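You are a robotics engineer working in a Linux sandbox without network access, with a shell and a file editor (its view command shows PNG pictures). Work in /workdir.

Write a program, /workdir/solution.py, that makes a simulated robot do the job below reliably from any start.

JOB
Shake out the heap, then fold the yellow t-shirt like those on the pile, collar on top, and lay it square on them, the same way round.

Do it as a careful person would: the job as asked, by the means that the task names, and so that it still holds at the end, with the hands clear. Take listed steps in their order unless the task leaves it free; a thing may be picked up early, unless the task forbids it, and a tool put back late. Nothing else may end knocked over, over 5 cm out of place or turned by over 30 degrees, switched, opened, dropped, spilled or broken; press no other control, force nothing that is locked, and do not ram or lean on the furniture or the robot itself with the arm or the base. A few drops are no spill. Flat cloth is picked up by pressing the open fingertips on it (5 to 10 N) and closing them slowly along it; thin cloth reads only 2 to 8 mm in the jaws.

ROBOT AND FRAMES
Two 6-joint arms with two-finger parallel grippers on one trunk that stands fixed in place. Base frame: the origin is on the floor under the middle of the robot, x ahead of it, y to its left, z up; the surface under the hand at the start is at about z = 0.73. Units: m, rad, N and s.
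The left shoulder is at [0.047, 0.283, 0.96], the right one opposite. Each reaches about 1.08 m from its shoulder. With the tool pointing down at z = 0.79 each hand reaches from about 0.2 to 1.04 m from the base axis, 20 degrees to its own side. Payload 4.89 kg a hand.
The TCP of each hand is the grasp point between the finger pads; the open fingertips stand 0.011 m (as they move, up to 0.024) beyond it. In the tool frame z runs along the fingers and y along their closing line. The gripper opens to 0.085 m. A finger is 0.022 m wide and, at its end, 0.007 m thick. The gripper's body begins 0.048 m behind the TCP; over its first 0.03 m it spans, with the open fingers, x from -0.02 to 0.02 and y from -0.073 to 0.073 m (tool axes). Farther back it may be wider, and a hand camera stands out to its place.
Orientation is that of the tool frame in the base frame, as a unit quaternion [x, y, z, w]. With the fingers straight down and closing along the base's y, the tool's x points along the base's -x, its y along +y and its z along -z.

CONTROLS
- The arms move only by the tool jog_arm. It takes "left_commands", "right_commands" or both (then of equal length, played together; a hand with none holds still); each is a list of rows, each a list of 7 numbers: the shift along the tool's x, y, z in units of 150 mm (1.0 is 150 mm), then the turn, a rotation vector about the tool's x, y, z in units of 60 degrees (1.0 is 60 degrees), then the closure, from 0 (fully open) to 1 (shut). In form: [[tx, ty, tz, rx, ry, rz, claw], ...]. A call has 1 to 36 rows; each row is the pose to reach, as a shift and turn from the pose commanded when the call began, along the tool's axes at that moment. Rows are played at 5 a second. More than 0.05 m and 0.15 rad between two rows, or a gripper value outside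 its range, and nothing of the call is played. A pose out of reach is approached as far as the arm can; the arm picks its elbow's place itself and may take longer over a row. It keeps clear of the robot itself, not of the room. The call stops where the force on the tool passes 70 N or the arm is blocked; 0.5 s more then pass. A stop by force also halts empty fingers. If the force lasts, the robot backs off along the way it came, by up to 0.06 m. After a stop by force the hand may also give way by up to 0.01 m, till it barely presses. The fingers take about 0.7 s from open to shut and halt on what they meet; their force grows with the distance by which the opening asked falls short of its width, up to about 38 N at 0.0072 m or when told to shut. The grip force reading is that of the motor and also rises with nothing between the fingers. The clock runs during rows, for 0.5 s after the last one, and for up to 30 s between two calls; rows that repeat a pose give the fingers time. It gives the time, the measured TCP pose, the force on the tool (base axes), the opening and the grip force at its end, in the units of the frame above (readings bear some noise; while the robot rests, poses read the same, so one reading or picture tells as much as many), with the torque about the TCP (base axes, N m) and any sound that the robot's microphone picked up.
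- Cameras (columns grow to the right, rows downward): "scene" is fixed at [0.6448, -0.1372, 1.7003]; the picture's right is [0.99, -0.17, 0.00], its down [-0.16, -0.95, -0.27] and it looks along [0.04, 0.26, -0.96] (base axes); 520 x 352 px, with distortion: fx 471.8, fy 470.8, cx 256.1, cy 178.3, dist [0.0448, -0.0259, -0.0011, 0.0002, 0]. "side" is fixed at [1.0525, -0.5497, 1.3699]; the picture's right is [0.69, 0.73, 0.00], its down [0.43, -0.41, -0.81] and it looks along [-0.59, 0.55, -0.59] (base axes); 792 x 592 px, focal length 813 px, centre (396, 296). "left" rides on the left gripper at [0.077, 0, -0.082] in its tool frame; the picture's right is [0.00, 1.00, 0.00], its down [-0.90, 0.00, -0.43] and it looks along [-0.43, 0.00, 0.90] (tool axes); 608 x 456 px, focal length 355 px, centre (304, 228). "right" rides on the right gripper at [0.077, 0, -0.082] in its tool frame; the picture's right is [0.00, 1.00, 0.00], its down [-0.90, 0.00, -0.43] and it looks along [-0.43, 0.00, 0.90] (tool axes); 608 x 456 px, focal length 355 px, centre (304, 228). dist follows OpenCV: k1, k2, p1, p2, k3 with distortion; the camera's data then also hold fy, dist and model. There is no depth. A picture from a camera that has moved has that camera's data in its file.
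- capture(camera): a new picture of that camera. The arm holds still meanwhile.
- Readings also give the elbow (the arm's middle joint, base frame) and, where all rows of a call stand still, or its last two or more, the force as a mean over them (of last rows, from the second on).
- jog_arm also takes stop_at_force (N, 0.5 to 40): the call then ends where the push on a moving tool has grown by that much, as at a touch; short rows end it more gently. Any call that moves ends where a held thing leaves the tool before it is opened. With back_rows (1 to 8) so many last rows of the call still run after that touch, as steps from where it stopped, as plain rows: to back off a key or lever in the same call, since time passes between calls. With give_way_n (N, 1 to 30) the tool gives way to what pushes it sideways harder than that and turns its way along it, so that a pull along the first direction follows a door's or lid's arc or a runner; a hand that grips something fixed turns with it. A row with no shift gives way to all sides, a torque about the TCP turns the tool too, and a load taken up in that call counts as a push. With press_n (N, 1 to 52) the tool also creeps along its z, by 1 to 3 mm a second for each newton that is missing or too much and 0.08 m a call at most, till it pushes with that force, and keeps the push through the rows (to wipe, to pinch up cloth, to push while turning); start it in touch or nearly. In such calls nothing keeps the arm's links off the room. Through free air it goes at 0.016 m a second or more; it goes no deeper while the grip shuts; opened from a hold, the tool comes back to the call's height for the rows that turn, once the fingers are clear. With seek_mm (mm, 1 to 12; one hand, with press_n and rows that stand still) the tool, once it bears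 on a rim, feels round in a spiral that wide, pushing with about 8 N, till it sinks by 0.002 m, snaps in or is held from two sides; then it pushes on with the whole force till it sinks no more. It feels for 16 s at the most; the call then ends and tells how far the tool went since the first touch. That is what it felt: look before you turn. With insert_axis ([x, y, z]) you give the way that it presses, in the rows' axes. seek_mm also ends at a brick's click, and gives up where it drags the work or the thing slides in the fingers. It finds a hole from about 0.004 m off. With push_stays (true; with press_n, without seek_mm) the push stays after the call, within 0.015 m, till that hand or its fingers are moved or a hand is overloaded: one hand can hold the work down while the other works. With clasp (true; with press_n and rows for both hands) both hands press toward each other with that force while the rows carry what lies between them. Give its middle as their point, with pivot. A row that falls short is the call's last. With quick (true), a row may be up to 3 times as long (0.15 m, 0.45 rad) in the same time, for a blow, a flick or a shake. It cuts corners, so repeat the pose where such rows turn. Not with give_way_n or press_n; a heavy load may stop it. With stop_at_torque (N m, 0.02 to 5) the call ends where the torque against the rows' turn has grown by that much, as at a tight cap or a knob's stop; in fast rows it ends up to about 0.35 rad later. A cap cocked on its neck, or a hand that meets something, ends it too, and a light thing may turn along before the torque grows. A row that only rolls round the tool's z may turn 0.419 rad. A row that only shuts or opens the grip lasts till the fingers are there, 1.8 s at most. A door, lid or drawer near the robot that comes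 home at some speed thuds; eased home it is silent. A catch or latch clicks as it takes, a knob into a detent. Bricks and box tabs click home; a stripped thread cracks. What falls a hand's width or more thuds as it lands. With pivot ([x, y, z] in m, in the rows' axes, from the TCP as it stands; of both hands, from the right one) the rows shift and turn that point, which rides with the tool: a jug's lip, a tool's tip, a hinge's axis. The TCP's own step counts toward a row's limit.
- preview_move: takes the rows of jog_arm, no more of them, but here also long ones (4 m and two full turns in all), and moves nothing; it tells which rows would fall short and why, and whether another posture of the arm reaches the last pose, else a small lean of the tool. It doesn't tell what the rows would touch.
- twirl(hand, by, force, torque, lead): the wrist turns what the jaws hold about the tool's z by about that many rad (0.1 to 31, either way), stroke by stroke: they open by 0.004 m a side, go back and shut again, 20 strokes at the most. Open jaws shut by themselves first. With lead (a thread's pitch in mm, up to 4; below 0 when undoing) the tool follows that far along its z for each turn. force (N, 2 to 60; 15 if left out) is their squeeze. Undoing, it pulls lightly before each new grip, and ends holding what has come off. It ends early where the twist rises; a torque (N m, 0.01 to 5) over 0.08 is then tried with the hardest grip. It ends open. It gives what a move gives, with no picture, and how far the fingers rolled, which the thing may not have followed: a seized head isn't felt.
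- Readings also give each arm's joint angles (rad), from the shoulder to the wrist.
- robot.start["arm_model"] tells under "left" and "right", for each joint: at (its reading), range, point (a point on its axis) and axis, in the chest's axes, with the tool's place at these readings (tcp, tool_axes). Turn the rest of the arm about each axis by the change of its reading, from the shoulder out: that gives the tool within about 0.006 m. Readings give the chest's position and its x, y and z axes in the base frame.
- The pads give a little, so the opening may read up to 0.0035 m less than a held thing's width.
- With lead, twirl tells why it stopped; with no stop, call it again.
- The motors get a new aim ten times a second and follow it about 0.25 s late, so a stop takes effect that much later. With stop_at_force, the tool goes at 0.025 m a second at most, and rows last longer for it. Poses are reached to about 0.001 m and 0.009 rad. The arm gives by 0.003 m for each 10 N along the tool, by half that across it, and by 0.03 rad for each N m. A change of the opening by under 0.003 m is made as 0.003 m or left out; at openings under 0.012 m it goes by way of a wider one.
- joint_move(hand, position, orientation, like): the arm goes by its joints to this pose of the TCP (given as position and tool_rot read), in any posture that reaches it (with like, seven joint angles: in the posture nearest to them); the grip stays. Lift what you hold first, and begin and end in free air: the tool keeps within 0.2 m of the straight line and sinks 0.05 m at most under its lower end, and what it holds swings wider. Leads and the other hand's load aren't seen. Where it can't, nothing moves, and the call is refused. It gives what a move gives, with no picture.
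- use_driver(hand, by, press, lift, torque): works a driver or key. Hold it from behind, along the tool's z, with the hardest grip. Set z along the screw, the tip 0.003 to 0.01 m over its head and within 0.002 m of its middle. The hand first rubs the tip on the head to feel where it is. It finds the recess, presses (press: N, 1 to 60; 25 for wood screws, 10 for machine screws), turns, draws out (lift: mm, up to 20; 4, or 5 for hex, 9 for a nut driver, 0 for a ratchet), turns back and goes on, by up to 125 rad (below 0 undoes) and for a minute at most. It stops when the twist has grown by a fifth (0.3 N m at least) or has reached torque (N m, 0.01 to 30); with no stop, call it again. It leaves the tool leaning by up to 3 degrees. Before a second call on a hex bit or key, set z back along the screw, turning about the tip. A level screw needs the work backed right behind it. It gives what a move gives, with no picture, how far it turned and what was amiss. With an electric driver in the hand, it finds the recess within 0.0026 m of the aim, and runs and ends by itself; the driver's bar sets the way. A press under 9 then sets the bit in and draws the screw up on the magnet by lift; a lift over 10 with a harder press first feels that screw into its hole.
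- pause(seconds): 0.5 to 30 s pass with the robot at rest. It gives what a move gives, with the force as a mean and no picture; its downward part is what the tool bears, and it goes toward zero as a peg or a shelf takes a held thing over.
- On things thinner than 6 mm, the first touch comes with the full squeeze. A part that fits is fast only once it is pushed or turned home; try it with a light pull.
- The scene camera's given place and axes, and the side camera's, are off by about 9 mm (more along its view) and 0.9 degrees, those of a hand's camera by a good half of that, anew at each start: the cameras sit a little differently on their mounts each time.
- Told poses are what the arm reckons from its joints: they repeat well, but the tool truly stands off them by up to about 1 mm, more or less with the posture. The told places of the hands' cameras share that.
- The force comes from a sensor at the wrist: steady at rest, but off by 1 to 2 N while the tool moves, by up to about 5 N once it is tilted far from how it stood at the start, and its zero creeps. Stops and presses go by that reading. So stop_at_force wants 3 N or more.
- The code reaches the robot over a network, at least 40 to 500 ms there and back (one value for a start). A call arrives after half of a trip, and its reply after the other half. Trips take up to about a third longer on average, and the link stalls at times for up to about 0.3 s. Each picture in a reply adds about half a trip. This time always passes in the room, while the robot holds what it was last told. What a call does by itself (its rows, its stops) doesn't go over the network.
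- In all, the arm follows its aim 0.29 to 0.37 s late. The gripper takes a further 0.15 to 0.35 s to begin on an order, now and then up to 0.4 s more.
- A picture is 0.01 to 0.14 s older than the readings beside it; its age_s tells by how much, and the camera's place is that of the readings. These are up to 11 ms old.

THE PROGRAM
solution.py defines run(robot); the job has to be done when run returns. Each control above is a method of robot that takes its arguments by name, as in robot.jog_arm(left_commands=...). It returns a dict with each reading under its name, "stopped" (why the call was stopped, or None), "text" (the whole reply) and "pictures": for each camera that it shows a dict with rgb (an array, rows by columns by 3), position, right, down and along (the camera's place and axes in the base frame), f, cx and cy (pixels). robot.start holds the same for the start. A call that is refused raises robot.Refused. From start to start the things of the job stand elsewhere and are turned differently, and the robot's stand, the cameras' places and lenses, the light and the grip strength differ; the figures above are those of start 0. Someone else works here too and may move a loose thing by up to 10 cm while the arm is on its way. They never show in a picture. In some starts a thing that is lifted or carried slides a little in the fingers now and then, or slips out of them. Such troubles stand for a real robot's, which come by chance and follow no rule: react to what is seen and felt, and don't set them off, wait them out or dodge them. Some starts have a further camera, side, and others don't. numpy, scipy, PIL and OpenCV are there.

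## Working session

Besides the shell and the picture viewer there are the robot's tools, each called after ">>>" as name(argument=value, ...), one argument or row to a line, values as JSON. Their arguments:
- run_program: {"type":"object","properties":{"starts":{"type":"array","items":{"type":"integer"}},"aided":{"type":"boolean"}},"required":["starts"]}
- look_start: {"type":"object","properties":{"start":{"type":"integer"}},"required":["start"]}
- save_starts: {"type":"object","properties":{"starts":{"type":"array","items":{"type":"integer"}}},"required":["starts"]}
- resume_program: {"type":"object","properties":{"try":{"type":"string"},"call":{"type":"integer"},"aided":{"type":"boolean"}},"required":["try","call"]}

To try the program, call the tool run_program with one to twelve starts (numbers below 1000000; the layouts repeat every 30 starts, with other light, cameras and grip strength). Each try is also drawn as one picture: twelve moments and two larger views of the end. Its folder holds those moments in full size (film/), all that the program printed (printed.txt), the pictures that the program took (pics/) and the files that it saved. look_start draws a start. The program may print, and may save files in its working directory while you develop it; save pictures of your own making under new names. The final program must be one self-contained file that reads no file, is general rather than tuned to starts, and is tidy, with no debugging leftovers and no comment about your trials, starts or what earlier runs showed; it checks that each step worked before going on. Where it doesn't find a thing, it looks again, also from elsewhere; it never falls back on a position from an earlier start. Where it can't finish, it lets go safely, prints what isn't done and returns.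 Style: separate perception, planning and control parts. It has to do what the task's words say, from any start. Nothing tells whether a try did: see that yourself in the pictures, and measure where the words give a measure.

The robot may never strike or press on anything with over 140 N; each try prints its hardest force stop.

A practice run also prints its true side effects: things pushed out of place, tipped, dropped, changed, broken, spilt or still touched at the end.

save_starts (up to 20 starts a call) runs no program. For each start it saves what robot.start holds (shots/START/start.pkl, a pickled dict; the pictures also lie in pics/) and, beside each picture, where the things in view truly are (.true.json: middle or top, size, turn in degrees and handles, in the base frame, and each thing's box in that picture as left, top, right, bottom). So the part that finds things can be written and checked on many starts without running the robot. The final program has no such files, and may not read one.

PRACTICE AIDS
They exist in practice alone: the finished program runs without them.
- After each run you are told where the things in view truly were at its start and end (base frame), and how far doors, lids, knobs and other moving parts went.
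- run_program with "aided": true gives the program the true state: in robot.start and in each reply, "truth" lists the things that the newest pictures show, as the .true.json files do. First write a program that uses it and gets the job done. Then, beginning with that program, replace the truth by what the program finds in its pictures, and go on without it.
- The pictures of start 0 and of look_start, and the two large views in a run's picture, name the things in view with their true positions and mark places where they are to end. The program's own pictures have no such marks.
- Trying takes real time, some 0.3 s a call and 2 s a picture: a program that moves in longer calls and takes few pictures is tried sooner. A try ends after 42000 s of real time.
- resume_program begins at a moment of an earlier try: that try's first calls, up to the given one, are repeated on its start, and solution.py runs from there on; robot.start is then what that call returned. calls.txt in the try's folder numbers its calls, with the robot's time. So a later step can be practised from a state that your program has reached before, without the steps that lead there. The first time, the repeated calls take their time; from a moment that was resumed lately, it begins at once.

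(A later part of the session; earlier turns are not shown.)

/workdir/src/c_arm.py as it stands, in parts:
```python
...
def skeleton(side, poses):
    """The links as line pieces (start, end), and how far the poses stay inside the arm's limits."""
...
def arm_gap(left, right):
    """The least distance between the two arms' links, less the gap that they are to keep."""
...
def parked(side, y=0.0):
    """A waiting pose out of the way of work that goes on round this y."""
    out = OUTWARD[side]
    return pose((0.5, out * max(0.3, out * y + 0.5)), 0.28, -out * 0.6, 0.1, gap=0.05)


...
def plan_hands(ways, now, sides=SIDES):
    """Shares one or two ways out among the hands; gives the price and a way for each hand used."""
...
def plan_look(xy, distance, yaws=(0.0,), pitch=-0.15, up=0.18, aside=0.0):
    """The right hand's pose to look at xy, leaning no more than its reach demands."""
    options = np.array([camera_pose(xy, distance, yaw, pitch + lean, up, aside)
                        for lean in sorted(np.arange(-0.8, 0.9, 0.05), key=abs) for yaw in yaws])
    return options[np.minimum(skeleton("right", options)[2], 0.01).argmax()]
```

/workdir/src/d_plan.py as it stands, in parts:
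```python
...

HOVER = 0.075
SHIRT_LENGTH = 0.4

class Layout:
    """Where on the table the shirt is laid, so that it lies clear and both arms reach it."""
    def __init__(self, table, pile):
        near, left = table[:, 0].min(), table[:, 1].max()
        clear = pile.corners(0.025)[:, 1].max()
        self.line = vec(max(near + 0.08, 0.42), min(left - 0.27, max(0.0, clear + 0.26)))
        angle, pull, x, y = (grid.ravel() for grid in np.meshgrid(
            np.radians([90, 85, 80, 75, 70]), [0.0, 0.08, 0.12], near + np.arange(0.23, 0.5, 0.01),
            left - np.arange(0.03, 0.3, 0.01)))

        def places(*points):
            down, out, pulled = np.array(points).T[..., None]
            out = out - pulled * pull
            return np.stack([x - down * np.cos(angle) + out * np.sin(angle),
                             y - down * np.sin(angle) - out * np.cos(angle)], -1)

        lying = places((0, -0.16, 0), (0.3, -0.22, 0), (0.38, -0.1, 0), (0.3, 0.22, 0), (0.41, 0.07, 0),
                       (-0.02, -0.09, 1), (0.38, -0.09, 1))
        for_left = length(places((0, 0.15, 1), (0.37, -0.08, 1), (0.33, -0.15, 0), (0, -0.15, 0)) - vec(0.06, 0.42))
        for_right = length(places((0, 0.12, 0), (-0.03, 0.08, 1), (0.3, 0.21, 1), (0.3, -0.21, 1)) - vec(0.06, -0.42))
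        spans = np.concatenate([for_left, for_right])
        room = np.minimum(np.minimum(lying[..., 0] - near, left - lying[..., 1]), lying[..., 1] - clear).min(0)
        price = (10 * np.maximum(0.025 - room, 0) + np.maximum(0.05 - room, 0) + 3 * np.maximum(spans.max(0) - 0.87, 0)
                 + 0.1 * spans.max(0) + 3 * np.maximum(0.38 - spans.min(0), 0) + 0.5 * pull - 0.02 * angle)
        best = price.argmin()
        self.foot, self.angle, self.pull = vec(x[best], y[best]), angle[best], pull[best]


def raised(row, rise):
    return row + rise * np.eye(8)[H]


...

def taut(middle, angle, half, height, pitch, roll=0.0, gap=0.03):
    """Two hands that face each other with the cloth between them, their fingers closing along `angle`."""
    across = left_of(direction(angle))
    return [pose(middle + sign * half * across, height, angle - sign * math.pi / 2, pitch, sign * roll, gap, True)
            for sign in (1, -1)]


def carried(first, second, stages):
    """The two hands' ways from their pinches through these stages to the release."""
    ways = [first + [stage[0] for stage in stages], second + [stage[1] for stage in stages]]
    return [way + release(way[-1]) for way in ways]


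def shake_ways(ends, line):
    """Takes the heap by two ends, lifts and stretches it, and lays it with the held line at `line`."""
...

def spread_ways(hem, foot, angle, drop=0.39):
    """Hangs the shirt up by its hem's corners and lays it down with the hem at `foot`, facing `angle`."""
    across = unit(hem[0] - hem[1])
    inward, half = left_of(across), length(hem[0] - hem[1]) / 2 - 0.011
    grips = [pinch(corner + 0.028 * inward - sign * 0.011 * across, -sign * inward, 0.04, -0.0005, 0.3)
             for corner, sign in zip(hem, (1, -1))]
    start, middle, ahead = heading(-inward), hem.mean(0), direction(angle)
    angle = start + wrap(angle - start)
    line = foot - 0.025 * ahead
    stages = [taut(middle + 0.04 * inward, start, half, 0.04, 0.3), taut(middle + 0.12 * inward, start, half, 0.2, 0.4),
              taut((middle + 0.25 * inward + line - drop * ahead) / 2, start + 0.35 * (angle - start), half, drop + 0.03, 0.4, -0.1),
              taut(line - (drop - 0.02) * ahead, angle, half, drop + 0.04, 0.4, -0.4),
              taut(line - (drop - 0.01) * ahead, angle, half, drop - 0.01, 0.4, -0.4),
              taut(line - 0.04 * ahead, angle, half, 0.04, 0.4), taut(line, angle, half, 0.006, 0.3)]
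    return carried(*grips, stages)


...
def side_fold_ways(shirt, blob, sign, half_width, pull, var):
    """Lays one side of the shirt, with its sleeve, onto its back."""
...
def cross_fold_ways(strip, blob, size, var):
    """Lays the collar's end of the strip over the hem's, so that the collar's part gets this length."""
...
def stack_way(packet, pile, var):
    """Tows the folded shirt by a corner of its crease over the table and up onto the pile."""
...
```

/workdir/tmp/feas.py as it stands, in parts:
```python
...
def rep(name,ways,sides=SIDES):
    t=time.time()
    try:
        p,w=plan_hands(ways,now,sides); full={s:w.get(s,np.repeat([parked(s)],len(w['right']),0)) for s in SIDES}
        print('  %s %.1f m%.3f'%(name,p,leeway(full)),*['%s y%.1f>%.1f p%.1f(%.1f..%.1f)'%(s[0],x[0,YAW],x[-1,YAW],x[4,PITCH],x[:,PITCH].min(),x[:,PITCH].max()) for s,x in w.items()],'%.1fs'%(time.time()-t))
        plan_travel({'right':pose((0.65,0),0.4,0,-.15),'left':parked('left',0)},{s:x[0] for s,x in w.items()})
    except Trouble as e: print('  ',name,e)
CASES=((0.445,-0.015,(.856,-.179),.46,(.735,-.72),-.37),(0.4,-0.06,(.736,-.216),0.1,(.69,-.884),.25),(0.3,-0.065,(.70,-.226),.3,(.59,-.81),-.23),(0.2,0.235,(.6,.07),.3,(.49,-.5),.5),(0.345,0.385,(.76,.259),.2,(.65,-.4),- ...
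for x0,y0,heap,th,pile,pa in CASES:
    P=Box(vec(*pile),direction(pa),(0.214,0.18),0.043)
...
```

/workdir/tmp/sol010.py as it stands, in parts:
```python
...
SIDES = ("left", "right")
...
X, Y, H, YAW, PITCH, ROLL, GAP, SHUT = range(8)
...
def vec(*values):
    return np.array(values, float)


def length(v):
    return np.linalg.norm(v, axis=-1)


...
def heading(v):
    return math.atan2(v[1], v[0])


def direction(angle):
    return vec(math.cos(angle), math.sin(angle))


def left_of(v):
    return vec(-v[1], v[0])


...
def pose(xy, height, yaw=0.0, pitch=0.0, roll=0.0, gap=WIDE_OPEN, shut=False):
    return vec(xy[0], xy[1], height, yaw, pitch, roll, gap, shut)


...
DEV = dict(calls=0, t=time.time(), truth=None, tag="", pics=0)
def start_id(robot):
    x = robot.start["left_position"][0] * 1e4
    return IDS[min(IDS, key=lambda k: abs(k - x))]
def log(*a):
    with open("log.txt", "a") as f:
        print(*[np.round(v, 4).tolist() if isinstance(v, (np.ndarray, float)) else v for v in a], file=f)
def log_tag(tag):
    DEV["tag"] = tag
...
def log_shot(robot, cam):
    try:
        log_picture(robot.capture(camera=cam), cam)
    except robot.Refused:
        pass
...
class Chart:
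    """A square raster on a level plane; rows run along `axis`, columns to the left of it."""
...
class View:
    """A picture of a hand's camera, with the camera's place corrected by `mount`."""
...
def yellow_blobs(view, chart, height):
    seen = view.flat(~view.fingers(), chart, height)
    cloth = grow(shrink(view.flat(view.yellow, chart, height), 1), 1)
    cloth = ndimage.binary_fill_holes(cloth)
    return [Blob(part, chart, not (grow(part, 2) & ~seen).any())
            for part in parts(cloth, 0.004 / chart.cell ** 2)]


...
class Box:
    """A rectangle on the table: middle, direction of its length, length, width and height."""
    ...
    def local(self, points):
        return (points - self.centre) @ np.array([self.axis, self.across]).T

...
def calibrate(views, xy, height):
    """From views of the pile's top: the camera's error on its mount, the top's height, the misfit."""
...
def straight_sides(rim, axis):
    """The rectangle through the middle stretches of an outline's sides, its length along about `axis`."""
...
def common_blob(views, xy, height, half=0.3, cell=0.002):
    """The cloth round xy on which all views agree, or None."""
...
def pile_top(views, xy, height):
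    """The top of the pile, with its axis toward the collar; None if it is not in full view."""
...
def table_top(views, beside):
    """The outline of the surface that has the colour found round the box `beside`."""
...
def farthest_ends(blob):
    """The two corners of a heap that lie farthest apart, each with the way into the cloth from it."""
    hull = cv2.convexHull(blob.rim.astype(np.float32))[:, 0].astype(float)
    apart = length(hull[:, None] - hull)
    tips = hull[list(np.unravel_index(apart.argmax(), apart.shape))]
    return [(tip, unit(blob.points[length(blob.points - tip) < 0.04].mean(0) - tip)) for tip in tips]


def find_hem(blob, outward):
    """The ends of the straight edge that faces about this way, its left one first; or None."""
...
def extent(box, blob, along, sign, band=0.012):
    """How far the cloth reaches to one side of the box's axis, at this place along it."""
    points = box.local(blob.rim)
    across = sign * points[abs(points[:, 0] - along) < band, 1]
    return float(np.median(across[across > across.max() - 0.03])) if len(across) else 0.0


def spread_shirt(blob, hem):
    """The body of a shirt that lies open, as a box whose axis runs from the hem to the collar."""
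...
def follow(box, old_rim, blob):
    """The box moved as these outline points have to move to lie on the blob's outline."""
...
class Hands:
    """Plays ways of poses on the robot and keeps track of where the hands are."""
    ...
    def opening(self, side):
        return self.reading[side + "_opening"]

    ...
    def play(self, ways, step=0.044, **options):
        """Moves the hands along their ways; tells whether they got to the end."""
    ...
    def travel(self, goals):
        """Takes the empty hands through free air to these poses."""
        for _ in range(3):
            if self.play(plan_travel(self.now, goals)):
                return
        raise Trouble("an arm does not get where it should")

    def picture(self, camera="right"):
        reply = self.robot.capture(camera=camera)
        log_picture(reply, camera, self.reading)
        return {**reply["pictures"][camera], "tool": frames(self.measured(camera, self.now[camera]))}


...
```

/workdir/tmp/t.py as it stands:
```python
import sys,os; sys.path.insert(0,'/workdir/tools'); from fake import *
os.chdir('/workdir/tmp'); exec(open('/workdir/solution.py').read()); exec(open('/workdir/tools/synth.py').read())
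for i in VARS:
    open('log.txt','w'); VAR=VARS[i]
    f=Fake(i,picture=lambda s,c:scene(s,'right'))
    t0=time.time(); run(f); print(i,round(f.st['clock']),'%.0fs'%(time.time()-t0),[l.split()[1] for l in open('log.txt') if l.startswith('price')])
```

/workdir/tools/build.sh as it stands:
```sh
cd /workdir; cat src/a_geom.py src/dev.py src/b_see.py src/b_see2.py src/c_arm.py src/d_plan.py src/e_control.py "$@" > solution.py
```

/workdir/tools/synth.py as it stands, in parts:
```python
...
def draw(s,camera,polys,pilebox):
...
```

```bash
cd /workdir; python3 - <<'E'
p='/workdir/src/d_plan.py'
s=open(p).read()
a=s.index('        price = (10 *')
b=s.index('        best = price.argmin()')
s=s[:a]+'''        stretch = np.maximum(spans - 0.84, 0) + np.maximum(0.36 - spans, 0)
        price = (10 * np.maximum(0.025 - room, 0) + np.maximum(0.05 - room, 0) + 20 * (stretch ** 2).sum(0)
                 + 0.1 * spans.max(0) + 0.9 * pull - 0.02 * angle)
'''+s[b:]
s=s.replace("drop + 0.03, 0.4, -0.1)","drop + 0.03, 0.4, RL/3)").replace("0.4, -0.4)","0.4, RL)")
s=s.replace("HOVER = 0.075","HOVER = 0.075\nRL=-0.8")
open(p,'w').write(s)
E
cat > tmp/feas2.py <<'E'
exec(open('/workdir/tmp/feas.py').read().split('for x0,y0,heap')[0])
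for x0,y0,heap,th,pile,pa in CASES:
    P=Box(vec(*pile),direction(pa),(0.214,0.18),0.043)
    L=Layout(np.array([[x0,y0]]),P)
    print('table',x0,y0,L.line.round(2),L.foot.round(2),round(math.degrees(L.angle)),L.pull)
    hem=L.line+vec(.26,0)+np.array([[0,.16],[0,-.16]])
    for RL in (-0.4,-0.8,-1.1):
        rep('spread',spread_ways(hem,L.foot,L.angle))
    p,w=plan_hands(spread_ways(hem,L.foot,L.angle),now)
    l,r=(skeleton(s,w[s]) for s in SIDES)
    print((l[2]*1000).astype(int),(r[2]*1000).astype(int),(arm_gap(l,r)*1000).astype(int),sep='\n')
E
python3 tmp/feas2.py
```

```text
table 0.445 -0.015 [ 0.52 -0.29] [ 0.72 -0.06] 80 0.08
  spread 18.1 m-0.025 l y-1.6>-0.2 p0.3(0.3..0.6) r y-1.6>-0.2 p-0.3(-0.3..0.4) 0.2s
  spread 26.5 m-0.064 l y-1.6>-0.2 p0.3(0.3..1.2) r y-1.6>-0.2 p-0.3(-0.3..0.4) 0.2s
  spread 32.3 m-0.068 l y-1.6>-0.2 p0.3(0.3..1.2) r y-1.6>-0.2 p-0.3(-0.3..0.3) 0.2s
[ 64  68  64  58  58  58  77  93 105 111 113 111  97  82  85 104 124  65
  66  96 113 122 127 128 123  90  56  56  85 125]
[121  80  64  58  58  58  99 122 122 122 125 128  69  37  19  34  46  18
  20  46  70  90  60  67  35  40  24  24  14  43]
[184 184 184 184 184 184 185 185 185 185 194 192 161  83  28  16  -7 -47
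 -12  13  11  20   8  22  19  26  38  38  23  32]
table 0.4 -0.06 [ 0.48 -0.33] [ 0.71 -0.13] 70 0.08
  spread 9.1 m-0.010 l y-1.6>-0.3 p0.3(0.3..0.4) r y-1.6>-0.3 p-0.3(-0.3..0.4) 0.2s
  spread 10.6 m-0.021 l y-1.6>-0.3 p0.3(0.3..0.4) r y-1.6>-0.3 p-0.3(-0.3..0.1) 0.2s
  spread 13.8 m-0.027 l y-1.6>-0.3 p0.3(0.3..0.6) r y1.6>2.8 p0.3(-0.2..0.3) 0.2s
[ 73  78  64  58  58  58  86 101 111 116 114 112  96  78  80  91  94 114
 121 111 116 121 126 129 129  90  56  56  85 128]
[122  80  64  58  58  58  99 122 122 122 126 128 111  82  69  83  57  22
  22  31  54  48  52  36  39  32  33  33  23  14]
[232 232 232 232 232 232 232 232 232 232 229 227 151  82  46  51  15 -27
  -3  29  15  31  23  21  38  59  71  71  60  44]
table 0.3 -0.065 [ 0.42 -0.34] [ 0.61 -0.12] 75 0.0
  spread 16.0 m-0.065 l y-1.6>-0.3 p0.3(0.3..1.2) r y-1.6>-0.3 p-0.3(-0.3..0.4) 0.2s
  spread 9.5 m-0.020 l y-1.6>-0.3 p0.3(0.1..0.3) r y-1.6>-0.3 p-0.3(-0.3..-0.0) 0.2s
  spread 8.0 m-0.028 l y-1.6>-0.3 p0.3(0.3..1.2) r y-1.6>-0.3 p-0.3(-0.3..0.3) 0.2s
[116  80  64  58  58  58  99 123 124 124 115 113 111 109 103 111 128  71
  96 121 128 129 129 129 128  90  56  56  85 124]
[122  80  64  58  58  58  99 123 123 123 126 129 129 126 110  81  46  20
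  27  62  87  97 107 117 126  99  65  65  94  96]
[184 184 184 184 184 184 185 185 185 185 195 193 138  71  55  48   6  -1
  26  21  16  19  24  47  73 101 118 118 103  72]
table 0.2 0.235 [ 0.42 -0.04] [0.49 0.16] 90 0.0
  spread 2.5 m0.006 l y-1.6>0.0 p0.3(0.1..0.3) r y1.6>3.1 p0.3(-0.0..0.3) 0.3s
  spread 2.3 m0.021 l y-1.6>0.0 p0.3(0.1..0.3) r y1.6>3.1 p0.3(-0.2..0.3) 0.3s
  spread 2.8 m0.015 l y-1.6>0.0 p0.3(0.1..0.3) r y1.6>3.1 p0.3(-0.2..0.3) 0.3s
[121  80  64  58  58  58  99 121 121 121 120 117 113 108  98  88  86  97
 117 118 119 122 125 109  83  60  40  26  26  25  45]
[121  80  64  58  58  58  99 121 121 121 121 124 127 105  57  37  43  64
  34  47  68  61  35  44  54  62  59  46  46  36  27]
[232 232 232 232 232 232 232 232 232 232 224 221 224 206 123  57  28  39
  18  15  48  39  37  65  81  92 104 108 108  99  90]
table 0.345 0.385 [0.42 0.02] [0.58 0.19] 90 0.0
  spread 3.8 m0.002 l y-1.6>0.0 p0.3(0.3..0.3) r y-1.6>0.0 p-0.3(-0.3..0.1) 0.3s
  spread 4.8 m0.001 l y-1.6>0.0 p0.3(0.3..0.3) r y1.6>3.1 p0.3(-0.3..0.3) 0.3s
  spread 6.7 m-0.002 l y-1.6>0.0 p0.3(0.3..0.4) r y1.6>3.1 p0.3(-0.3..0.3) 0.3s
[121  80  64  58  58  58  99 121 121 121 109 107 103  99  90  84  86 100
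 119 120 121 123 126 118  93  71  79  48  48  43  57]
[121  80  64  58  58  58  99 121 121 121 121 123 124  67  29  17  36  45
  19  31  52  54  18  25  32  38  41  18  18   9   1]
[232 232 232 232 232 232 232 232 232 232 225 223 225 232 146  88  84  36
  -1   7  38  60  38  64  81  90  98 108 108 100  99]
table 0.35 0.23 [ 0.43 -0.04] [0.6  0.12] 90 0.0
  spread 3.9 m0.004 l y-1.6>0.0 p0.3(0.1..0.3) r y-1.6>0.0 p-0.3(-0.3..0.1) 0.3s
  spread 10.6 m-0.019 l y-1.6>0.0 p0.3(0.3..0.6) r y-1.6>0.0 p-0.3(-0.3..0.3) 0.3s
  spread 16.2 m-0.028 l y-1.6>0.0 p0.3(0.3..0.4) r y1.6>3.1 p0.3(-0.3..0.3) 0.3s
[121  80  64  58  58  58  99 121 121 121 109 107 104 101  94  91  95 108
 124 124 125 118 122 126 129 129  99  65  65  94 121]
[121  80  64  58  58  58  99 121 121 121 122 124 127  64  25  12  28  44
  25  24  45  45  50  18  26  34  39  20  20  10  37]
[232 232 232 232 232 232 232 232 232 232 225 223 225 187 100  39  32  18
 -27  -8  24  25  44  22  37  46  56  67  67  56  70]
table 0.395 0.085 [ 0.48 -0.18] [0.7 0. ] 80 0.08
  spread 5.0 m-0.001 l y-1.6>-0.2 p0.3(0.1..0.3) r y-1.6>-0.2 p-0.3(-0.3..0.1) 0.2s
  spread 14.3 m-0.025 l y-1.6>-0.2 p0.3(0.3..0.6) r y-1.6>-0.2 p-0.3(-0.3..0.3) 0.3s
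  spread 20.3 m-0.035 l y-1.6>-0.2 p0.3(0.3..0.6) r y1.6>3.0 p0.3(-0.2..0.3) 0.3s
[122  80  64  58  58  58  99 122 122 122 121 118 114 108  96  83  81 113
 125 117 109 117 123 128 129  99  65  65  94 128]
[121  80  64  58  58  58  99 121 121 121 123 126 110  67  37  39  36  24
  23  39  42  47  49  23  30  35  51  51  42  34]
[232 232 232 232 232 232 232 232 232 232 226 223 210 134  69  58   0 -34
 -13  18  20  37  50  29  38  48  85  85  72  63]
```

```bash
cd /workdir; python3 - <<'E'
p='/workdir/src/d_plan.py'
s=open(p).read()
s=s.replace("\nRL=-0.8","")
a=s.index('def taut'); b=s.index('def carried')
s=s[:a]+'''def taut(middle, angle, half, height, pitch, rolls=(0.0, 0.0), gap=0.03):
    """Two hands that face each other with the cloth between them, their fingers closing along `angle`."""
    across = left_of(direction(angle))
    return [pose(middle + sign * half * across, height, angle - sign * math.pi / 2, pitch, sign * roll, gap, True)
            for sign, roll in zip((1, -1), rolls)]


'''+s[b:]
s=s.replace("def spread_ways(hem, foot, angle, drop=0.39)","def spread_ways(hem, foot, angle, rolls, drop=0.39)").replace("RL/3","rolls / 3").replace("RL)","rolls)")
open(p,'w').write(s)
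E
cat > tmp/feas2.py <<'E'
exec(open('/workdir/tmp/feas.py').read().split('for x0,y0,heap')[0])
for x0,y0,heap,th,pile,pa in CASES:
    P=Box(vec(*pile),direction(pa),(0.214,0.18),0.043)
    L=Layout(np.array([[x0,y0]]),P)
    print('table',x0,y0,L.line.round(2),L.foot.round(2),round(math.degrees(L.angle)),L.pull)
    hem=L.line+vec(.26,0)+np.array([[0,.16],[0,-.16]])
    for RL in ((0,0),(-0.4,0),(-0.8,0),(-0.4,.4),(-0.8,0.4),(-0.8,0.8)):
        rep(str(RL),spread_ways(hem,L.foot,L.angle,vec(*RL)))
E
python3 tmp/feas2.py
```

```text
table 0.445 -0.015 [ 0.52 -0.29] [ 0.72 -0.06] 80 0.08
  (0, 0) 20.6 m-0.031 l y-1.6>-0.2 p0.3(0.3..1.2) r y-1.6>-0.2 p-0.3(-0.3..0.7) 0.1s
  (-0.4, 0) 7.9 m0.003 l y-1.6>-0.2 p0.3(0.3..0.6) r y-1.6>-0.2 p-0.3(-0.3..0.6) 0.1s
  (-0.8, 0) 3.0 m0.014 l y-1.6>-0.2 p0.3(0.3..0.3) r y-1.6>-0.2 p-0.3(-0.3..0.1) 0.1s
  (-0.4, 0.4) 8.4 m-0.006 l y-1.6>-0.2 p0.3(0.3..0.4) r y-1.6>-0.2 p-0.3(-0.3..0.4) 0.2s
  (-0.8, 0.4) 2.9 m0.012 l y-1.6>-0.2 p0.3(0.3..0.3) r y-1.6>-0.2 p-0.3(-0.3..0.1) 0.2s
  (-0.8, 0.8) 2.9 m0.011 l y-1.6>-0.2 p0.3(0.3..0.3) r y-1.6>-0.2 p-0.3(-0.3..0.1) 0.2s
table 0.4 -0.06 [ 0.48 -0.33] [ 0.71 -0.13] 70 0.08
  (0, 0) 16.9 m-0.024 l y-1.6>-0.3 p0.3(0.3..1.2) r y-1.6>-0.3 p-0.3(-0.3..0.7) 0.1s
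  (-0.4, 0) 5.4 m0.004 l y-1.6>-0.3 p0.3(0.3..0.4) r y-1.6>-0.3 p-0.3(-0.3..0.4) 0.1s
  (-0.8, 0) 1.9 m0.010 l y-1.6>-0.3 p0.3(0.3..0.3) r y-1.6>-0.3 p-0.3(-0.3..-0.0) 0.1s
  (-0.4, 0.4) 5.3 m0.004 l y-1.6>-0.3 p0.3(0.3..0.4) r y-1.6>-0.3 p-0.3(-0.3..0.4) 0.2s
  (-0.8, 0.4) 1.7 m0.012 l y-1.6>-0.3 p0.3(0.3..0.3) r y-1.6>-0.3 p-0.3(-0.3..-0.0) 0.2s
  (-0.8, 0.8) 1.7 m0.013 l y-1.6>-0.3 p0.3(0.3..0.3) r y-1.6>-0.3 p-0.3(-0.3..-0.0) 0.2s
table 0.3 -0.065 [ 0.42 -0.34] [ 0.61 -0.12] 75 0.0
  (0, 0) 16.5 m-0.023 l y-1.6>-0.3 p0.3(0.3..1.2) r y-1.6>-0.3 p-0.3(-0.3..-0.2) 0.1s
  (-0.4, 0) 9.4 m-0.012 l y-1.6>-0.3 p0.3(0.3..0.3) r y-1.6>-0.3 p-0.3(-0.3..0.4) 0.1s
  (-0.8, 0) 2.2 m0.016 l y-1.6>-0.3 p0.3(0.1..0.3) r y-1.6>-0.3 p-0.3(-0.3..-0.0) 0.1s
  (-0.4, 0.4) 11.7 m-0.018 l y-1.6>-0.3 p0.3(0.3..1.2) r y-1.6>-0.3 p-0.3(-0.5..-0.2) 0.2s
  (-0.8, 0.4) 2.3 m0.004 l y-1.6>-0.3 p0.3(0.1..0.3) r y-1.6>-0.3 p-0.3(-0.3..-0.0) 0.2s
  (-0.8, 0.8) 2.7 m0.011 l y-1.6>-0.3 p0.3(0.1..0.3) r y-1.6>-0.3 p-0.3(-0.3..0.1) 0.2s
table 0.2 0.235 [ 0.42 -0.04] [0.49 0.16] 90 0.0
  (0, 0) 3.0 m0.013 l y-1.6>0.0 p0.3(-0.0..0.3) r y-1.6>0.0 p-0.3(-0.3..-0.0) 0.3s
  (-0.4, 0) 1.9 m0.014 l y-1.6>0.0 p0.3(0.1..0.3) r y-1.6>0.0 p-0.3(-0.3..-0.0) 0.3s
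  (-0.8, 0) 1.2 m0.020 l y-1.6>0.0 p0.3(0.1..0.3) r y-1.6>0.0 p-0.3(-0.3..-0.2) 0.3s
  (-0.4, 0.4) 1.6 m0.014 l y-1.6>0.0 p0.3(0.1..0.3) r y-1.6>0.0 p-0.3(-0.3..-0.2) 0.3s
  (-0.8, 0.4) 1.2 m0.026 l y-1.6>0.0 p0.3(0.1..0.3) r y-1.6>0.0 p-0.3(-0.3..-0.2) 0.3s
  (-0.8, 0.8) 1.0 m0.007 l y-1.6>0.0 p0.3(0.1..0.3) r y-1.6>0.0 p-0.3(-0.3..-0.3) 0.3s
table 0.345 0.385 [0.42 0.02] [0.58 0.19] 90 0.0
  (0, 0) 4.2 m0.002 l y-1.6>0.0 p0.3(0.1..0.3) r y-1.6>0.0 p-0.3(-0.3..0.1) 0.3s
  (-0.4, 0) 3.2 m0.002 l y-1.6>0.0 p0.3(0.1..0.3) r y-1.6>0.0 p-0.3(-0.3..-0.0) 0.3s
  (-0.8, 0) 2.6 m0.002 l y-1.6>0.0 p0.3(0.3..0.3) r y-1.6>0.0 p-0.3(-0.3..-0.0) 0.3s
  (-0.4, 0.4) 2.6 m0.002 l y-1.6>0.0 p0.3(0.3..0.3) r y-1.6>0.0 p-0.3(-0.3..-0.0) 0.3s
  (-0.8, 0.4) 2.1 m0.002 l y-1.6>0.0 p0.3(0.3..0.3) r y-1.6>0.0 p-0.3(-0.3..-0.0) 0.3s
  (-0.8, 0.8) 1.9 m0.002 l y-1.6>0.0 p0.3(0.3..0.3) r y-1.6>0.0 p-0.3(-0.3..-0.0) 0.3s
table 0.35 0.23 [ 0.43 -0.04] [0.6  0.12] 90 0.0
  (0, 0) 5.1 m0.002 l y-1.6>0.0 p0.3(0.1..0.3) r y-1.6>0.0 p-0.3(-0.3..0.3) 0.3s
  (-0.4, 0) 3.2 m0.010 l y-1.6>0.0 p0.3(0.3..0.3) r y-1.6>0.0 p-0.3(-0.3..0.1) 0.3s
  (-0.8, 0) 2.3 m0.000 l y-1.6>0.0 p0.3(0.3..0.3) r y-1.6>0.0 p-0.3(-0.3..-0.0) 0.3s
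  (-0.4, 0.4) 2.9 m0.010 l y-1.6>0.0 p0.3(0.3..0.3) r y-1.6>0.0 p-0.3(-0.3..0.1) 0.3s
  (-0.8, 0.4) 2.0 m0.010 l y-1.6>0.0 p0.3(0.3..0.3) r y-1.6>0.0 p-0.3(-0.3..-0.0) 0.3s
  (-0.8, 0.8) 1.9 m0.010 l y-1.6>0.0 p0.3(0.3..0.3) r y-1.6>0.0 p-0.3(-0.3..-0.0) 0.3s
table 0.395 0.085 [ 0.48 -0.18] [0.7 0. ] 80 0.08
  (0, 0) 15.1 m-0.016 l y-1.6>-0.2 p0.3(0.3..0.6) r y-1.6>-0.2 p-0.3(-0.3..0.6) 0.2s
  (-0.4, 0) 3.7 m0.011 l y-1.6>-0.2 p0.3(0.3..0.3) r y-1.6>-0.2 p-0.3(-0.3..0.1) 0.2s
  (-0.8, 0) 2.8 m0.024 l y-1.6>-0.2 p0.3(0.3..0.3) r y-1.6>-0.2 p-0.3(-0.3..0.1) 0.2s
  (-0.4, 0.4) 3.1 m0.017 l y-1.6>-0.2 p0.3(0.3..0.3) r y-1.6>-0.2 p-0.3(-0.3..0.1) 0.2s
  (-0.8, 0.4) 2.3 m0.009 l y-1.6>-0.2 p0.3(0.3..0.3) r y-1.6>-0.2 p-0.3(-0.3..-0.0) 0.2s
  (-0.8, 0.8) 2.2 m0.022 l y-1.6>-0.2 p0.3(0.3..0.3) r y-1.6>-0.2 p-0.3(-0.3..-0.0) 0.2s
```

```bash
cd /workdir; sed -i 's/def spread_ways(hem, foot, angle, rolls, drop=0.39):/def spread_ways(hem, foot, angle, drop=0.39):/; s/    line = foot - 0.025 \* ahead/    line, rolls = foot - 0.025 * ahead, vec(-0.8, 0.3)/' src/d_plan.py
cat > src/x_fold.py <<'E'

PILE_VIEWS = ((0.45, -1.3, -0.05, 0.25, 0.0), (0.3, -0.3, 0.5, 0.35, 0.3), (0.3, 0.3, -0.4, 0.2, -0.3), (0.47, 1.57, -0.05, 0.35, 0.25))

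class Job:
    def __init__(self, robot):
        self.robot, self.hands, self.mount = robot, Hands(robot), np.zeros(6)

    def view_from(self, goal, y=None):
        self.hands.travel({"right": goal, "left": parked("left", goal[Y] if y is None else y)})
        return View(self.hands.picture(), self.mount)

    def look(self, xy, size, height=0.004, yaws=(0.0, 1.57)):
        view = self.view_from(plan_look(xy, size / 0.76, yaws), xy[1])
        return view, common_blob([view], xy, height, 0.36)

    def handle(self, ways, sides=SIDES, at_top=None, step=0.035, watch=False):
        hands = self.hands
        price, plan = plan_hands(ways, hands.now, sides)
        log("price", price)
        hands.travel({s: w[0] for s, w in plan.items()})
        way = plan["right"]
        shut = np.flatnonzero(way[:, SHUT])
        cut = lambda a, b: {s: w[a:b] for s, w in plan.items()}
        hands.play(cut(1, shut[0] + 1))
        empty = [s for s in plan if hands.opening(s) < 0.0008]
        if empty:
            log("EMPTY", empty)
            hands.play({s: [raised(plan[s][shut[0] - 1], 0.012), raised(plan[s][shut[0] - 1], -0.0015), raised(plan[s][shut[0] - 1], -0.0015), raised(plan[s][shut[0]], -0.0015)] for s in empty})
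        at = shut[0] + 1
        if at_top:
            top = int(np.argmax(way[:, H] > way[:, H].max() - 1e-6)) + 1
            hands.play(cut(at, top))
            at_top()
            at = top
        if watch:
            log_shot(self.robot, "right")
            hands.play(cut(at, shut[-1] + 1), step)
            log_shot(self.robot, "right")
            at = shut[-1] + 1
        hands.play(cut(at, None), step)

    def run(self, var):
        hands = self.hands
        log_tag("survey")
        views = [self.view_from(pose((0.48, -0.6), 0.5, 0, -0.05), 0.1)]
        xy = max(yellow_blobs(views[0], Chart((0.7, -0.4), 0.75, 0.004), 0.04), key=lambda b: b.fill).centre
        for distance, yaw, pitch, up, aside in PILE_VIEWS:
            views.append(self.view_from(plan_look(xy, distance, (yaw,), pitch, up, aside), 0.1))
        cal = views[1:] + views[:1]
        self.mount, height, worst = calibrate(cal, xy, 0.04)
        pile = pile_top(cal, xy, height)
        log("pile", pile.centre, heading(pile.axis), pile.length, pile.width, height, worst, self.mount)
        views.append(self.view_from(pose((0.5, -0.08), 0.5, 0, -0.05), 0.1))
        table = table_top([views[0], views[-1]], pile)
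        heap = max((b for b in yellow_blobs(views[-1], Chart((0.7, -0.1), 0.6, 0.004), 0.02) if length(b.centre - pile.centre) > 0.2), key=lambda b: b.area).centre
        log_tag("heap")
        two = [self.view_from(plan_look(heap, 0.42, (0.4,), -0.15, 0.25, aside), heap[1]) for aside in (0.2, -0.1)]
        blob = common_blob(two, heap, 0.004)
        layout = DEV["layout"] = Layout(table, pile)
        log("table", table[:, 0].min(), table[:, 1].max(), layout.line, layout.foot, layout.angle, layout.pull)
        ends = sorted(farthest_ends(blob), key=lambda e: -e[0][1])
        line, foot, angle = layout.line, layout.foot, layout.angle

        def shake():
            top = dict(hands.now)
            hands.play({s: [raised(top[s], dz) for dz in (-0.06, 0.03, -0.06, 0.03, 0, 0)] for s in SIDES}, 0.14, quick=True)

        log_tag("S1")
        self.handle(shake_ways(ends, line), at_top=shake, step=0.04)
        view, blob = self.look(line + vec(0.14, 0), 0.42, yaws=(0.0,))
        hem = find_hem(blob, vec(1, 0))
        log("hem", hem)
        log_tag("S2")
        self.handle(spread_ways(hem, foot, angle), step=0.04)
        view, blob = self.look(foot - 0.2 * direction(angle), 0.5)
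        shirt = spread_shirt(blob, find_hem(blob, direction(angle)))
        log("shirt", shirt.centre, heading(shirt.axis), shirt.length, shirt.width, blob.area)
        log_tag("F1")
        half = pile.width / 2 - 0.009
        self.handle(side_fold_ways(shirt, blob, -1, half, layout.pull, var))
        old = blob.rim[shirt.local(blob.rim)[:, 1] > 0.0][::4] - layout.pull * shirt.across
        shirt.centre = shirt.at(0, -layout.pull)
        view, blob = self.look(shirt.at(0, 0.05), 0.42)
        shirt = follow(shirt, old, blob)
        log("shirt", shirt.centre, heading(shirt.axis), [round(extent(shirt, blob, u, -1), 3) for u in (-0.18, -0.1, 0, 0.1, 0.15)])
        log_tag("F2")
        self.handle(side_fold_ways(shirt, blob, 1, half, 0.0, var))
        view, blob = self.look(shirt.centre, 0.36, 0.008, (0.0,))
        strip = straight_sides(blob.rim, shirt.axis)
        log("strip", strip.centre, heading(strip.axis), strip.length, strip.width, blob.fill)
        log_tag("X")
        self.handle(cross_fold_ways(strip, blob, pile.length + 0.018, var), step=0.04, watch=True)
        view, blob = self.look(strip.at(-0.13), 0.33, 0.012)
        packet = straight_sides(blob.rim, -strip.axis)
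        log("packet", packet.centre, heading(packet.axis), packet.length, packet.width, blob.fill)
        log_tag("T")
        self.handle(stack_way(packet, pile, var), ("right",), step=0.035, watch=True)
        view, blob = self.look(pile.centre, 0.36, height + 0.01)
        self.view_from(plan_look(pile.centre, 0.4, (0.0,), 0.45))
        self.view_from(plan_look(pile.centre, 0.35, (-1.57,), 0.5))

FD = dict(inset=0.010, alpha=0.15, wipe=0)
FW = dict(inset=0.010, alpha=0.15, wipe=1)
FE = dict(inset=0.014, alpha=0.7, wipe=0)
FF = dict(inset=0.018, alpha=0.15, wipe=1)
XA = dict(skew=0.0, xinset=0.024, xgap=0.035, xarch=0.6, xwipe=0)
XW = dict(XA, xwipe=0.008)
XS = dict(XA, skew=0.4)
XT = dict(XA, skew=0.4, xinset=0.02, xgap=0.028, xwipe=0.008, xarch=0.75)
TA = dict(tinset=0.026, tgap=0.05, lateral=0, tpress=0.003, tend=0.6)
TU = dict(TA, tend=0.1)
TL = dict(tinset=0.018, tgap=0.06, lateral=1, tpress=0.002, tend=0.5)
VARS = {
    0: dict(**FD, **XA, **TA, lift=0.02),
    2: dict(**FW, **XW, **TU, lift=0.05),
    16: dict(**FE, **XS, **TL, lift=0.02),
    18: dict(**FF, **XT, **TA, lift=0.05),
    23: dict(**FD, **XW, **TL, lift=0.05),
    14: dict(**FW, **XA, **TA, lift=0.09),
    1: dict(**FE, **XT, **TU, lift=0.02),
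    4: dict(**FF, **XS, **TL, lift=0.09),
    6: dict(**FD, **XS, **TU, lift=0.09),
    9: dict(**FW, **XT, **TL, lift=0.005),
    11: dict(**FE, **XA, **TA, lift=0.05),
    19: dict(**FF, **XW, **TU, lift=0.005),
}

def run(robot):
    var = VARS[start_id(robot)]
    log("variant", var)
    Job(robot).run(var)
E
python3 - <<'E'
p='/workdir/tools/synth.py'
s=open(p).read()
a=s.index('    S=Box(')
s=s[:a]+'''    L=DEV.get('layout')
    if tag in('survey','heap'): q=vec(s.x0+.38,s.y0-.16)+np.array([(-.04,.12),(.07,.07),(.09,-.07),(.0,-.125),(-.08,0)])
    elif tag=='S1': q=L.line+np.array([(0,.21),(.07,.16),(.26,.16),(.26,-.16),(.07,-.16),(0,-.21)])
    else:
        S=Box(L.foot-.2*direction(L.angle),-direction(L.angle),(.4,.32))
        if tag!='S2': S.centre=S.at(0,-L.pull)
        st=[(-.2,.09),(.17,.09),(.2,.06)]
        h={'S2':half+m(half),'F1':half+m(st),'F2':st+m(st),'X':[(u-.13,v) for u,v in((-.107,.09),(.107,.09),(.107,-.09),(-.107,-.09))],'T':[]}[tag]
        q=[S.at(*p) for p in h]
    return draw(s,camera,[q] if len(q) else [],P)
'''
open(p,'w').write(s)
E
sh tools/build.sh src/x_fold.py; python3 tmp/t.py
```

```text
0 119 2s ['0.7133', '2.6989', '0.232', '0.3292', '1.8383', '0.0503']
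2 124 2s ['1.6509', '2.8976', '0.6026', '0.732', '0.6361', '1.0317']
16 123 2s ['0.903', '1.6553', '2.8891', '2.8259', '0.8107', '1.1883']
18 124 2s ['0.7082', '2.2452', '2.6117', '1.6321', '0.2693', '0.0414']
23 121 3s ['0.6656', '2.7171', '0.3292', '0.1723', '0.656', '0.913']
14 121 3s ['0.7148', '1.5619', '0.3388', '0.3388', '2.8406', '0.0677']
1 117 2s ['0.7106', '0.9396', '0.3728', '0.3292', '4.5236', '0.0414']
4 126 2s ['0.7113', '2.9526', '0.3388', '0.3388', '7.2903', '0.9047']
6 117 2s ['0.7028', '0.9353', '0.37', '0.3292', '3.6639', '0.0417']
9 121 2s ['0.7106', '0.9396', '0.3392', '0.3392', '4.5236', '0.9033']
11 120 2s ['0.7113', '2.9526', '0.3288', '0.3288', '4.2382', '0.0671']
19 118 3s ['0.7028', '0.9353', '0.3392', '0.3392', '1.7883', '0.0417']
```

>>> run_program(
  starts=[0,2,16,18,23,14,1,4,6,9,11,19],
)

```text
start 0: the program ran to its end; ended at 184 s after 59 calls; force stops 0; side effects: none; picture: runs/013_start0/film.png
truly, at the start (base frame, m): yellow t-shirt middle [0.791, -0.098, 0.762], its own corners (two of the hem, then the upper outer ends) [[0.716, -0.073, 0.731], [0.786, -0.092, 0.731], [0.801, -0.208, 0.731], [0.769, -0.006, 0.731]], the middle of its top edge [0.861, -0.15, 0.735], 20% lying open; red tape gun middle [0.756, 0.374, 0.759], turned 10.0 degrees
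truly, at the end (base frame, m): yellow t-shirt middle [0.687, -0.752, 0.793], its own corners (two of the hem, then the upper outer ends) [[0.785, -0.692, 0.795], [0.779, -0.757, 0.799], [0.694, -0.728, 0.79], [0.674, -0.745, 0.801]], the middle of its top edge [0.784, -0.741, 0.797], 25% lying open; folded yellow t-shirt middle [0.685, -0.762, 0.769], turned -77.0 degrees; folded yellow t-shirt middle [0.689, -0.755, 0.748], turned -80.0 degrees; pile board middle [0.69, -0.756, 0.734], turned -79.0 degrees; red tape gun middle [0.756, 0.374, 0.759], turned 10.0 degrees

start 2: the program ran to its end; ended at 165 s after 60 calls; force stops 0; side effects: none; picture: runs/013_start2/film.png
truly, at the start (base frame, m): yellow t-shirt middle [0.856, -0.179, 0.762], its own corners (two of the hem, then the upper outer ends) [[0.778, -0.191, 0.731], [0.849, -0.176, 0.731], [0.915, -0.273, 0.731], [0.794, -0.108, 0.731]], the middle of its top edge [0.942, -0.193, 0.735], 20% lying open; red tape gun middle [0.806, 0.274, 0.759], turned 10.0 degrees
truly, at the end (base frame, m): yellow t-shirt middle [0.743, -0.755, 0.793], its own corners (two of the hem, then the upper outer ends) [[0.803, -0.805, 0.801], [0.78, -0.825, 0.797], [0.748, -0.749, 0.787], [0.735, -0.801, 0.803]], the middle of its top edge [0.798, -0.846, 0.789], 24% lying open; folded yellow t-shirt middle [0.737, -0.722, 0.769], turned -111.0 degrees; folded yellow t-shirt middle [0.746, -0.718, 0.748], turned -113.0 degrees; pile board middle [0.745, -0.72, 0.734], turned -112.0 degrees; red tape gun middle [0.806, 0.274, 0.759], turned 10.0 degrees

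start 16: the program ran to its end; ended at 178 s after 61 calls; force stops 0; side effects: none; picture: runs/013_start16/film.png
truly, at the start (base frame, m): yellow t-shirt middle [0.736, -0.216, 0.762], its own corners (two of the hem, then the upper outer ends) [[0.659, -0.199, 0.731], [0.731, -0.21, 0.731], [0.757, -0.324, 0.731], [0.704, -0.127, 0.731]], the middle of its top edge [0.811, -0.26, 0.735], 21% lying open; red tape gun middle [0.756, 0.224, 0.759], turned 10.0 degrees
truly, at the end (base frame, m): yellow t-shirt middle [0.714, -0.908, 0.795], its own corners (two of the hem, then the upper outer ends) [[0.82, -0.874, 0.792], [0.785, -0.951, 0.794], [0.728, -0.862, 0.788], [0.744, -0.882, 0.794]], the middle of its top edge [0.814, -0.929, 0.794], 24% lying open; folded yellow t-shirt middle [0.695, -0.886, 0.769], turned -76.0 degrees; folded yellow t-shirt middle [0.7, -0.877, 0.748], turned -78.0 degrees; pile board middle [0.7, -0.879, 0.734], turned -77.0 degrees; red tape gun middle [0.756, 0.224, 0.759], turned 10.0 degrees

start 18: the program ran to its end; ended at 171 s after 60 calls; force stops 0; side effects: none; picture: runs/013_start18/film.png
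truly, at the start (base frame, m): yellow t-shirt middle [0.702, -0.226, 0.762], its own corners (two of the hem, then the upper outer ends) [[0.623, -0.227, 0.731], [0.696, -0.221, 0.731], [0.748, -0.326, 0.731], [0.651, -0.146, 0.731]], the middle of its top edge [0.785, -0.251, 0.735], 21% lying open; red tape gun middle [0.656, 0.224, 0.759], turned 10.0 degrees; folded yellow t-shirt middle [0.594, -0.812, 0.769], turned -104.0 degrees; folded yellow t-shirt middle [0.6, -0.807, 0.748], turned -106.0 degrees
truly, at the end (base frame, m): yellow t-shirt middle [0.621, -0.803, 0.79], its own corners (two of the hem, then the upper outer ends) [[0.728, -0.7, 0.764], [0.718, -0.809, 0.79], [0.614, -0.776, 0.785], [0.62, -0.871, 0.792]], the middle of its top edge [0.723, -0.873, 0.788], 30% lying open; folded yellow t-shirt middle [0.593, -0.812, 0.769], turned -104.0 degrees; folded yellow t-shirt middle [0.6, -0.807, 0.748], turned -106.0 degrees; pile board middle [0.6, -0.809, 0.734], turned -105.0 degrees; red tape gun middle [0.656, 0.224, 0.759], turned 10.0 degrees

start 23: the program ran to its end; ended at 163 s after 59 calls; force stops 0; side effects: none; picture: runs/013_start23/film.png
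truly, at the start (base frame, m): yellow t-shirt middle [0.759, 0.259, 0.762], its own corners (two of the hem, then the upper outer ends) [[0.681, 0.267, 0.731], [0.753, 0.264, 0.731], [0.793, 0.153, 0.731], [0.718, 0.343, 0.731]], the middle of its top edge [0.838, 0.223, 0.735], 21% lying open; red tape gun middle [0.706, 0.674, 0.759], turned 10.0 degrees; folded yellow t-shirt middle [0.653, -0.401, 0.769], turned -92.0 degrees; folded yellow t-shirt middle [0.659, -0.395, 0.748], turned -94.0 degrees; pile board middle [0.658, -0.397, 0.734], turned -93.0 degrees
truly, at the end (base frame, m): yellow t-shirt middle [0.663, -0.442, 0.793], its own corners (two of the hem, then the upper outer ends) [[0.753, -0.455, 0.803], [0.695, -0.516, 0.774], [0.659, -0.453, 0.784], [0.656, -0.448, 0.807]], the middle of its top edge [0.759, -0.486, 0.784], 23% lying open; folded yellow t-shirt middle [0.653, -0.401, 0.769], turned -92.0 degrees; folded yellow t-shirt middle [0.658, -0.395, 0.748], turned -94.0 degrees; pile board middle [0.658, -0.397, 0.734], turned -93.0 degrees

start 14: the program ran to its end; ended at 166 s after 59 calls; force stops 0; side effects: none; picture: runs/013_start14/film.png
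truly, at the start (base frame, m): yellow t-shirt middle [0.566, 0.056, 0.762], its own corners (two of the hem, then the upper outer ends) [[0.492, 0.085, 0.731], [0.561, 0.062, 0.731], [0.569, -0.054, 0.731], [0.548, 0.149, 0.731]], the middle of its top edge [0.632, 0.001, 0.735], 20% lying open; red tape gun middle [0.556, 0.524, 0.759], turned 10.0 degrees; folded yellow t-shirt middle [0.488, -0.506, 0.769], turned -76.0 degrees; folded yellow t-shirt middle [0.492, -0.499, 0.748], turned -79.0 degrees; pile board middle [0.492, -0.501, 0.734], turned -78.0 degrees
truly, at the end (base frame, m): yellow t-shirt middle [0.488, -0.487, 0.791], its own corners (two of the hem, then the upper outer ends) [[0.549, -0.373, 0.79], [0.573, -0.438, 0.795], [0.498, -0.481, 0.791], [0.475, -0.525, 0.808]], the middle of its top edge [0.586, -0.513, 0.781], 29% lying open; folded yellow t-shirt middle [0.488, -0.507, 0.769], turned -76.0 degrees; folded yellow t-shirt middle [0.492, -0.499, 0.748], turned -79.0 degrees; pile board middle [0.492, -0.501, 0.734], turned -78.0 degrees; red tape gun middle [0.556, 0.524, 0.759], turned 10.0 degrees

start 1: the program ran to its end; ended at 157 s after 60 calls; force stops 0; side effects: none; picture: runs/013_start1/film.png
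truly, at the start (base frame, m): yellow t-shirt middle [0.728, -0.103, 0.762], its own corners (two of the hem, then the upper outer ends) [[0.65, -0.089, 0.731], [0.723, -0.098, 0.731], [0.752, -0.211, 0.731], [0.693, -0.016, 0.731]], the middle of its top edge [0.804, -0.145, 0.735], 20% lying open; red tape gun middle [0.656, 0.374, 0.759], turned 10.0 degrees
truly, at the end (base frame, m): yellow t-shirt middle [0.53, -0.667, 0.794], its own corners (two of the hem, then the upper outer ends) [[0.612, -0.635, 0.789], [0.587, -0.708, 0.797], [0.52, -0.68, 0.792], [0.555, -0.706, 0.806]], the middle of its top edge [0.624, -0.718, 0.775], 26% lying open; folded yellow t-shirt middle [0.499, -0.676, 0.769], turned -106.0 degrees; folded yellow t-shirt middle [0.527, -0.659, 0.748], turned -106.0 degrees; pile board middle [0.527, -0.66, 0.734], turned -104.0 degrees; red tape gun middle [0.656, 0.374, 0.759], turned 10.0 degrees

start 4: the program ran to its end; ended at 175 s after 59 calls; force stops 0; side effects: none; picture: runs/013_start4/film.png
truly, at the start (base frame, m): yellow t-shirt middle [0.733, -0.035, 0.762], its own corners (two of the hem, then the upper outer ends) [[0.654, -0.03, 0.731], [0.727, -0.03, 0.731], [0.771, -0.139, 0.731], [0.688, 0.048, 0.731]], the middle of its top edge [0.814, -0.067, 0.735], 21% lying open; red tape gun middle [0.756, 0.424, 0.759], turned 10.0 degrees; folded yellow t-shirt middle [0.624, -0.648, 0.769], turned -71.0 degrees; folded yellow t-shirt middle [0.628, -0.641, 0.748], turned -74.0 degrees; pile board middle [0.628, -0.642, 0.734], turned -72.0 degrees
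truly, at the end (base frame, m): yellow t-shirt middle [0.62, -0.646, 0.795], its own corners (two of the hem, then the upper outer ends) [[0.668, -0.564, 0.802], [0.724, -0.661, 0.793], [0.624, -0.639, 0.797], [0.652, -0.655, 0.812]], the middle of its top edge [0.718, -0.621, 0.787], 26% lying open; folded yellow t-shirt middle [0.624, -0.649, 0.769], turned -71.0 degrees; folded yellow t-shirt middle [0.627, -0.641, 0.748], turned -74.0 degrees; pile board middle [0.628, -0.642, 0.734], turned -72.0 degrees; red tape gun middle [0.756, 0.424, 0.759], turned 10.0 degrees

start 6: the program ran to its end; ended at 172 s after 60 calls; force stops 0; side effects: none; picture: runs/013_start6/film.png
truly, at the start (base frame, m): yellow t-shirt middle [0.691, -0.089, 0.762], its own corners (two of the hem, then the upper outer ends) [[0.613, -0.102, 0.731], [0.684, -0.086, 0.731], [0.75, -0.183, 0.731], [0.629, -0.018, 0.731]], the middle of its top edge [0.776, -0.104, 0.735], 21% lying open; red tape gun middle [0.606, 0.374, 0.759], turned 10.0 degrees; folded yellow t-shirt middle [0.522, -0.766, 0.769], turned -115.0 degrees
truly, at the end (base frame, m): yellow t-shirt middle [0.534, -0.777, 0.794], its own corners (two of the hem, then the upper outer ends) [[0.607, -0.769, 0.796], [0.571, -0.837, 0.794], [0.552, -0.789, 0.785], [0.538, -0.804, 0.802]], the middle of its top edge [0.619, -0.837, 0.784], 27% lying open; folded yellow t-shirt middle [0.521, -0.766, 0.769], turned -115.0 degrees; folded yellow t-shirt middle [0.529, -0.763, 0.748], turned -117.0 degrees; pile board middle [0.529, -0.764, 0.734], turned -116.0 degrees; red tape gun middle [0.606, 0.374, 0.759], turned 10.0 degrees

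start 9: the program ran to its end; ended at 172 s after 59 calls; force stops 0; side effects: none; picture: runs/013_start9/film.png
truly, at the start (base frame, m): yellow t-shirt middle [0.718, -0.11, 0.762], its own corners (two of the hem, then the upper outer ends) [[0.639, -0.111, 0.731], [0.712, -0.106, 0.731], [0.763, -0.211, 0.731], [0.667, -0.03, 0.731]], the middle of its top edge [0.801, -0.136, 0.735], 21% lying open; red tape gun middle [0.656, 0.374, 0.759], turned 10.0 degrees; folded yellow t-shirt middle [0.478, -0.686, 0.769], turned -75.0 degrees
truly, at the end (base frame, m): yellow t-shirt middle [0.468, -0.679, 0.794], its own corners (two of the hem, then the upper outer ends) [[0.538, -0.584, 0.802], [0.541, -0.67, 0.792], [0.513, -0.71, 0.798], [0.445, -0.702, 0.803]], the middle of its top edge [0.564, -0.632, 0.788], 27% lying open; folded yellow t-shirt middle [0.478, -0.686, 0.769], turned -75.0 degrees; folded yellow t-shirt middle [0.482, -0.679, 0.748], turned -78.0 degrees; pile board middle [0.482, -0.68, 0.734], turned -77.0 degrees; red tape gun middle [0.656, 0.374, 0.759], turned 10.0 degrees

start 11: the program ran to its end; ended at 163 s after 59 calls; force stops 0; side effects: none; picture: runs/013_start11/film.png
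truly, at the start (base frame, m): yellow t-shirt middle [0.768, -0.058, 0.762], its own corners (two of the hem, then the upper outer ends) [[0.694, -0.084, 0.731], [0.761, -0.056, 0.731], [0.843, -0.139, 0.731], [0.694, 0.001, 0.731]], the middle of its top edge [0.855, -0.057, 0.735], 20% lying open; red tape gun middle [0.756, 0.424, 0.759], turned 10.0 degrees
truly, at the end (base frame, m): yellow t-shirt middle [0.703, -0.621, 0.794], its own corners (two of the hem, then the upper outer ends) [[0.805, -0.601, 0.791], [0.776, -0.653, 0.795], [0.685, -0.66, 0.797], [0.727, -0.601, 0.799]], the middle of its top edge [0.802, -0.654, 0.785], 25% lying open; folded yellow t-shirt middle [0.685, -0.624, 0.769], turned -89.0 degrees; folded yellow t-shirt middle [0.692, -0.618, 0.748], turned -91.0 degrees; pile board middle [0.691, -0.619, 0.734], turned -90.0 degrees; red tape gun middle [0.756, 0.424, 0.759], turned 10.0 degrees

start 19: the program ran to its end; ended at 178 s after 59 calls; force stops 0; side effects: none; picture: runs/013_start19/film.png
truly, at the start (base frame, m): yellow t-shirt middle [0.645, -0.088, 0.762], its own corners (two of the hem, then the upper outer ends) [[0.568, -0.107, 0.731], [0.638, -0.086, 0.731], [0.712, -0.176, 0.731], [0.577, -0.023, 0.731]], the middle of its top edge [0.732, -0.094, 0.735], 20% lying open; red tape gun middle [0.606, 0.374, 0.759], turned 10.0 degrees
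truly, at the end (base frame, m): yellow t-shirt middle [0.466, -0.634, 0.789], its own corners (two of the hem, then the upper outer ends) [[0.537, -0.564, 0.78], [0.55, -0.656, 0.786], [0.468, -0.638, 0.79], [0.477, -0.667, 0.807]], the middle of its top edge [0.551, -0.598, 0.768], 25% lying open; folded yellow t-shirt middle [0.472, -0.634, 0.748], turned -71.0 degrees; pile board middle [0.473, -0.635, 0.734], turned -70.0 degrees; folded yellow t-shirt middle [0.43, -0.693, 0.769], turned -69.0 degrees; red tape gun middle [0.606, 0.374, 0.759], turned 10.0 degrees
```

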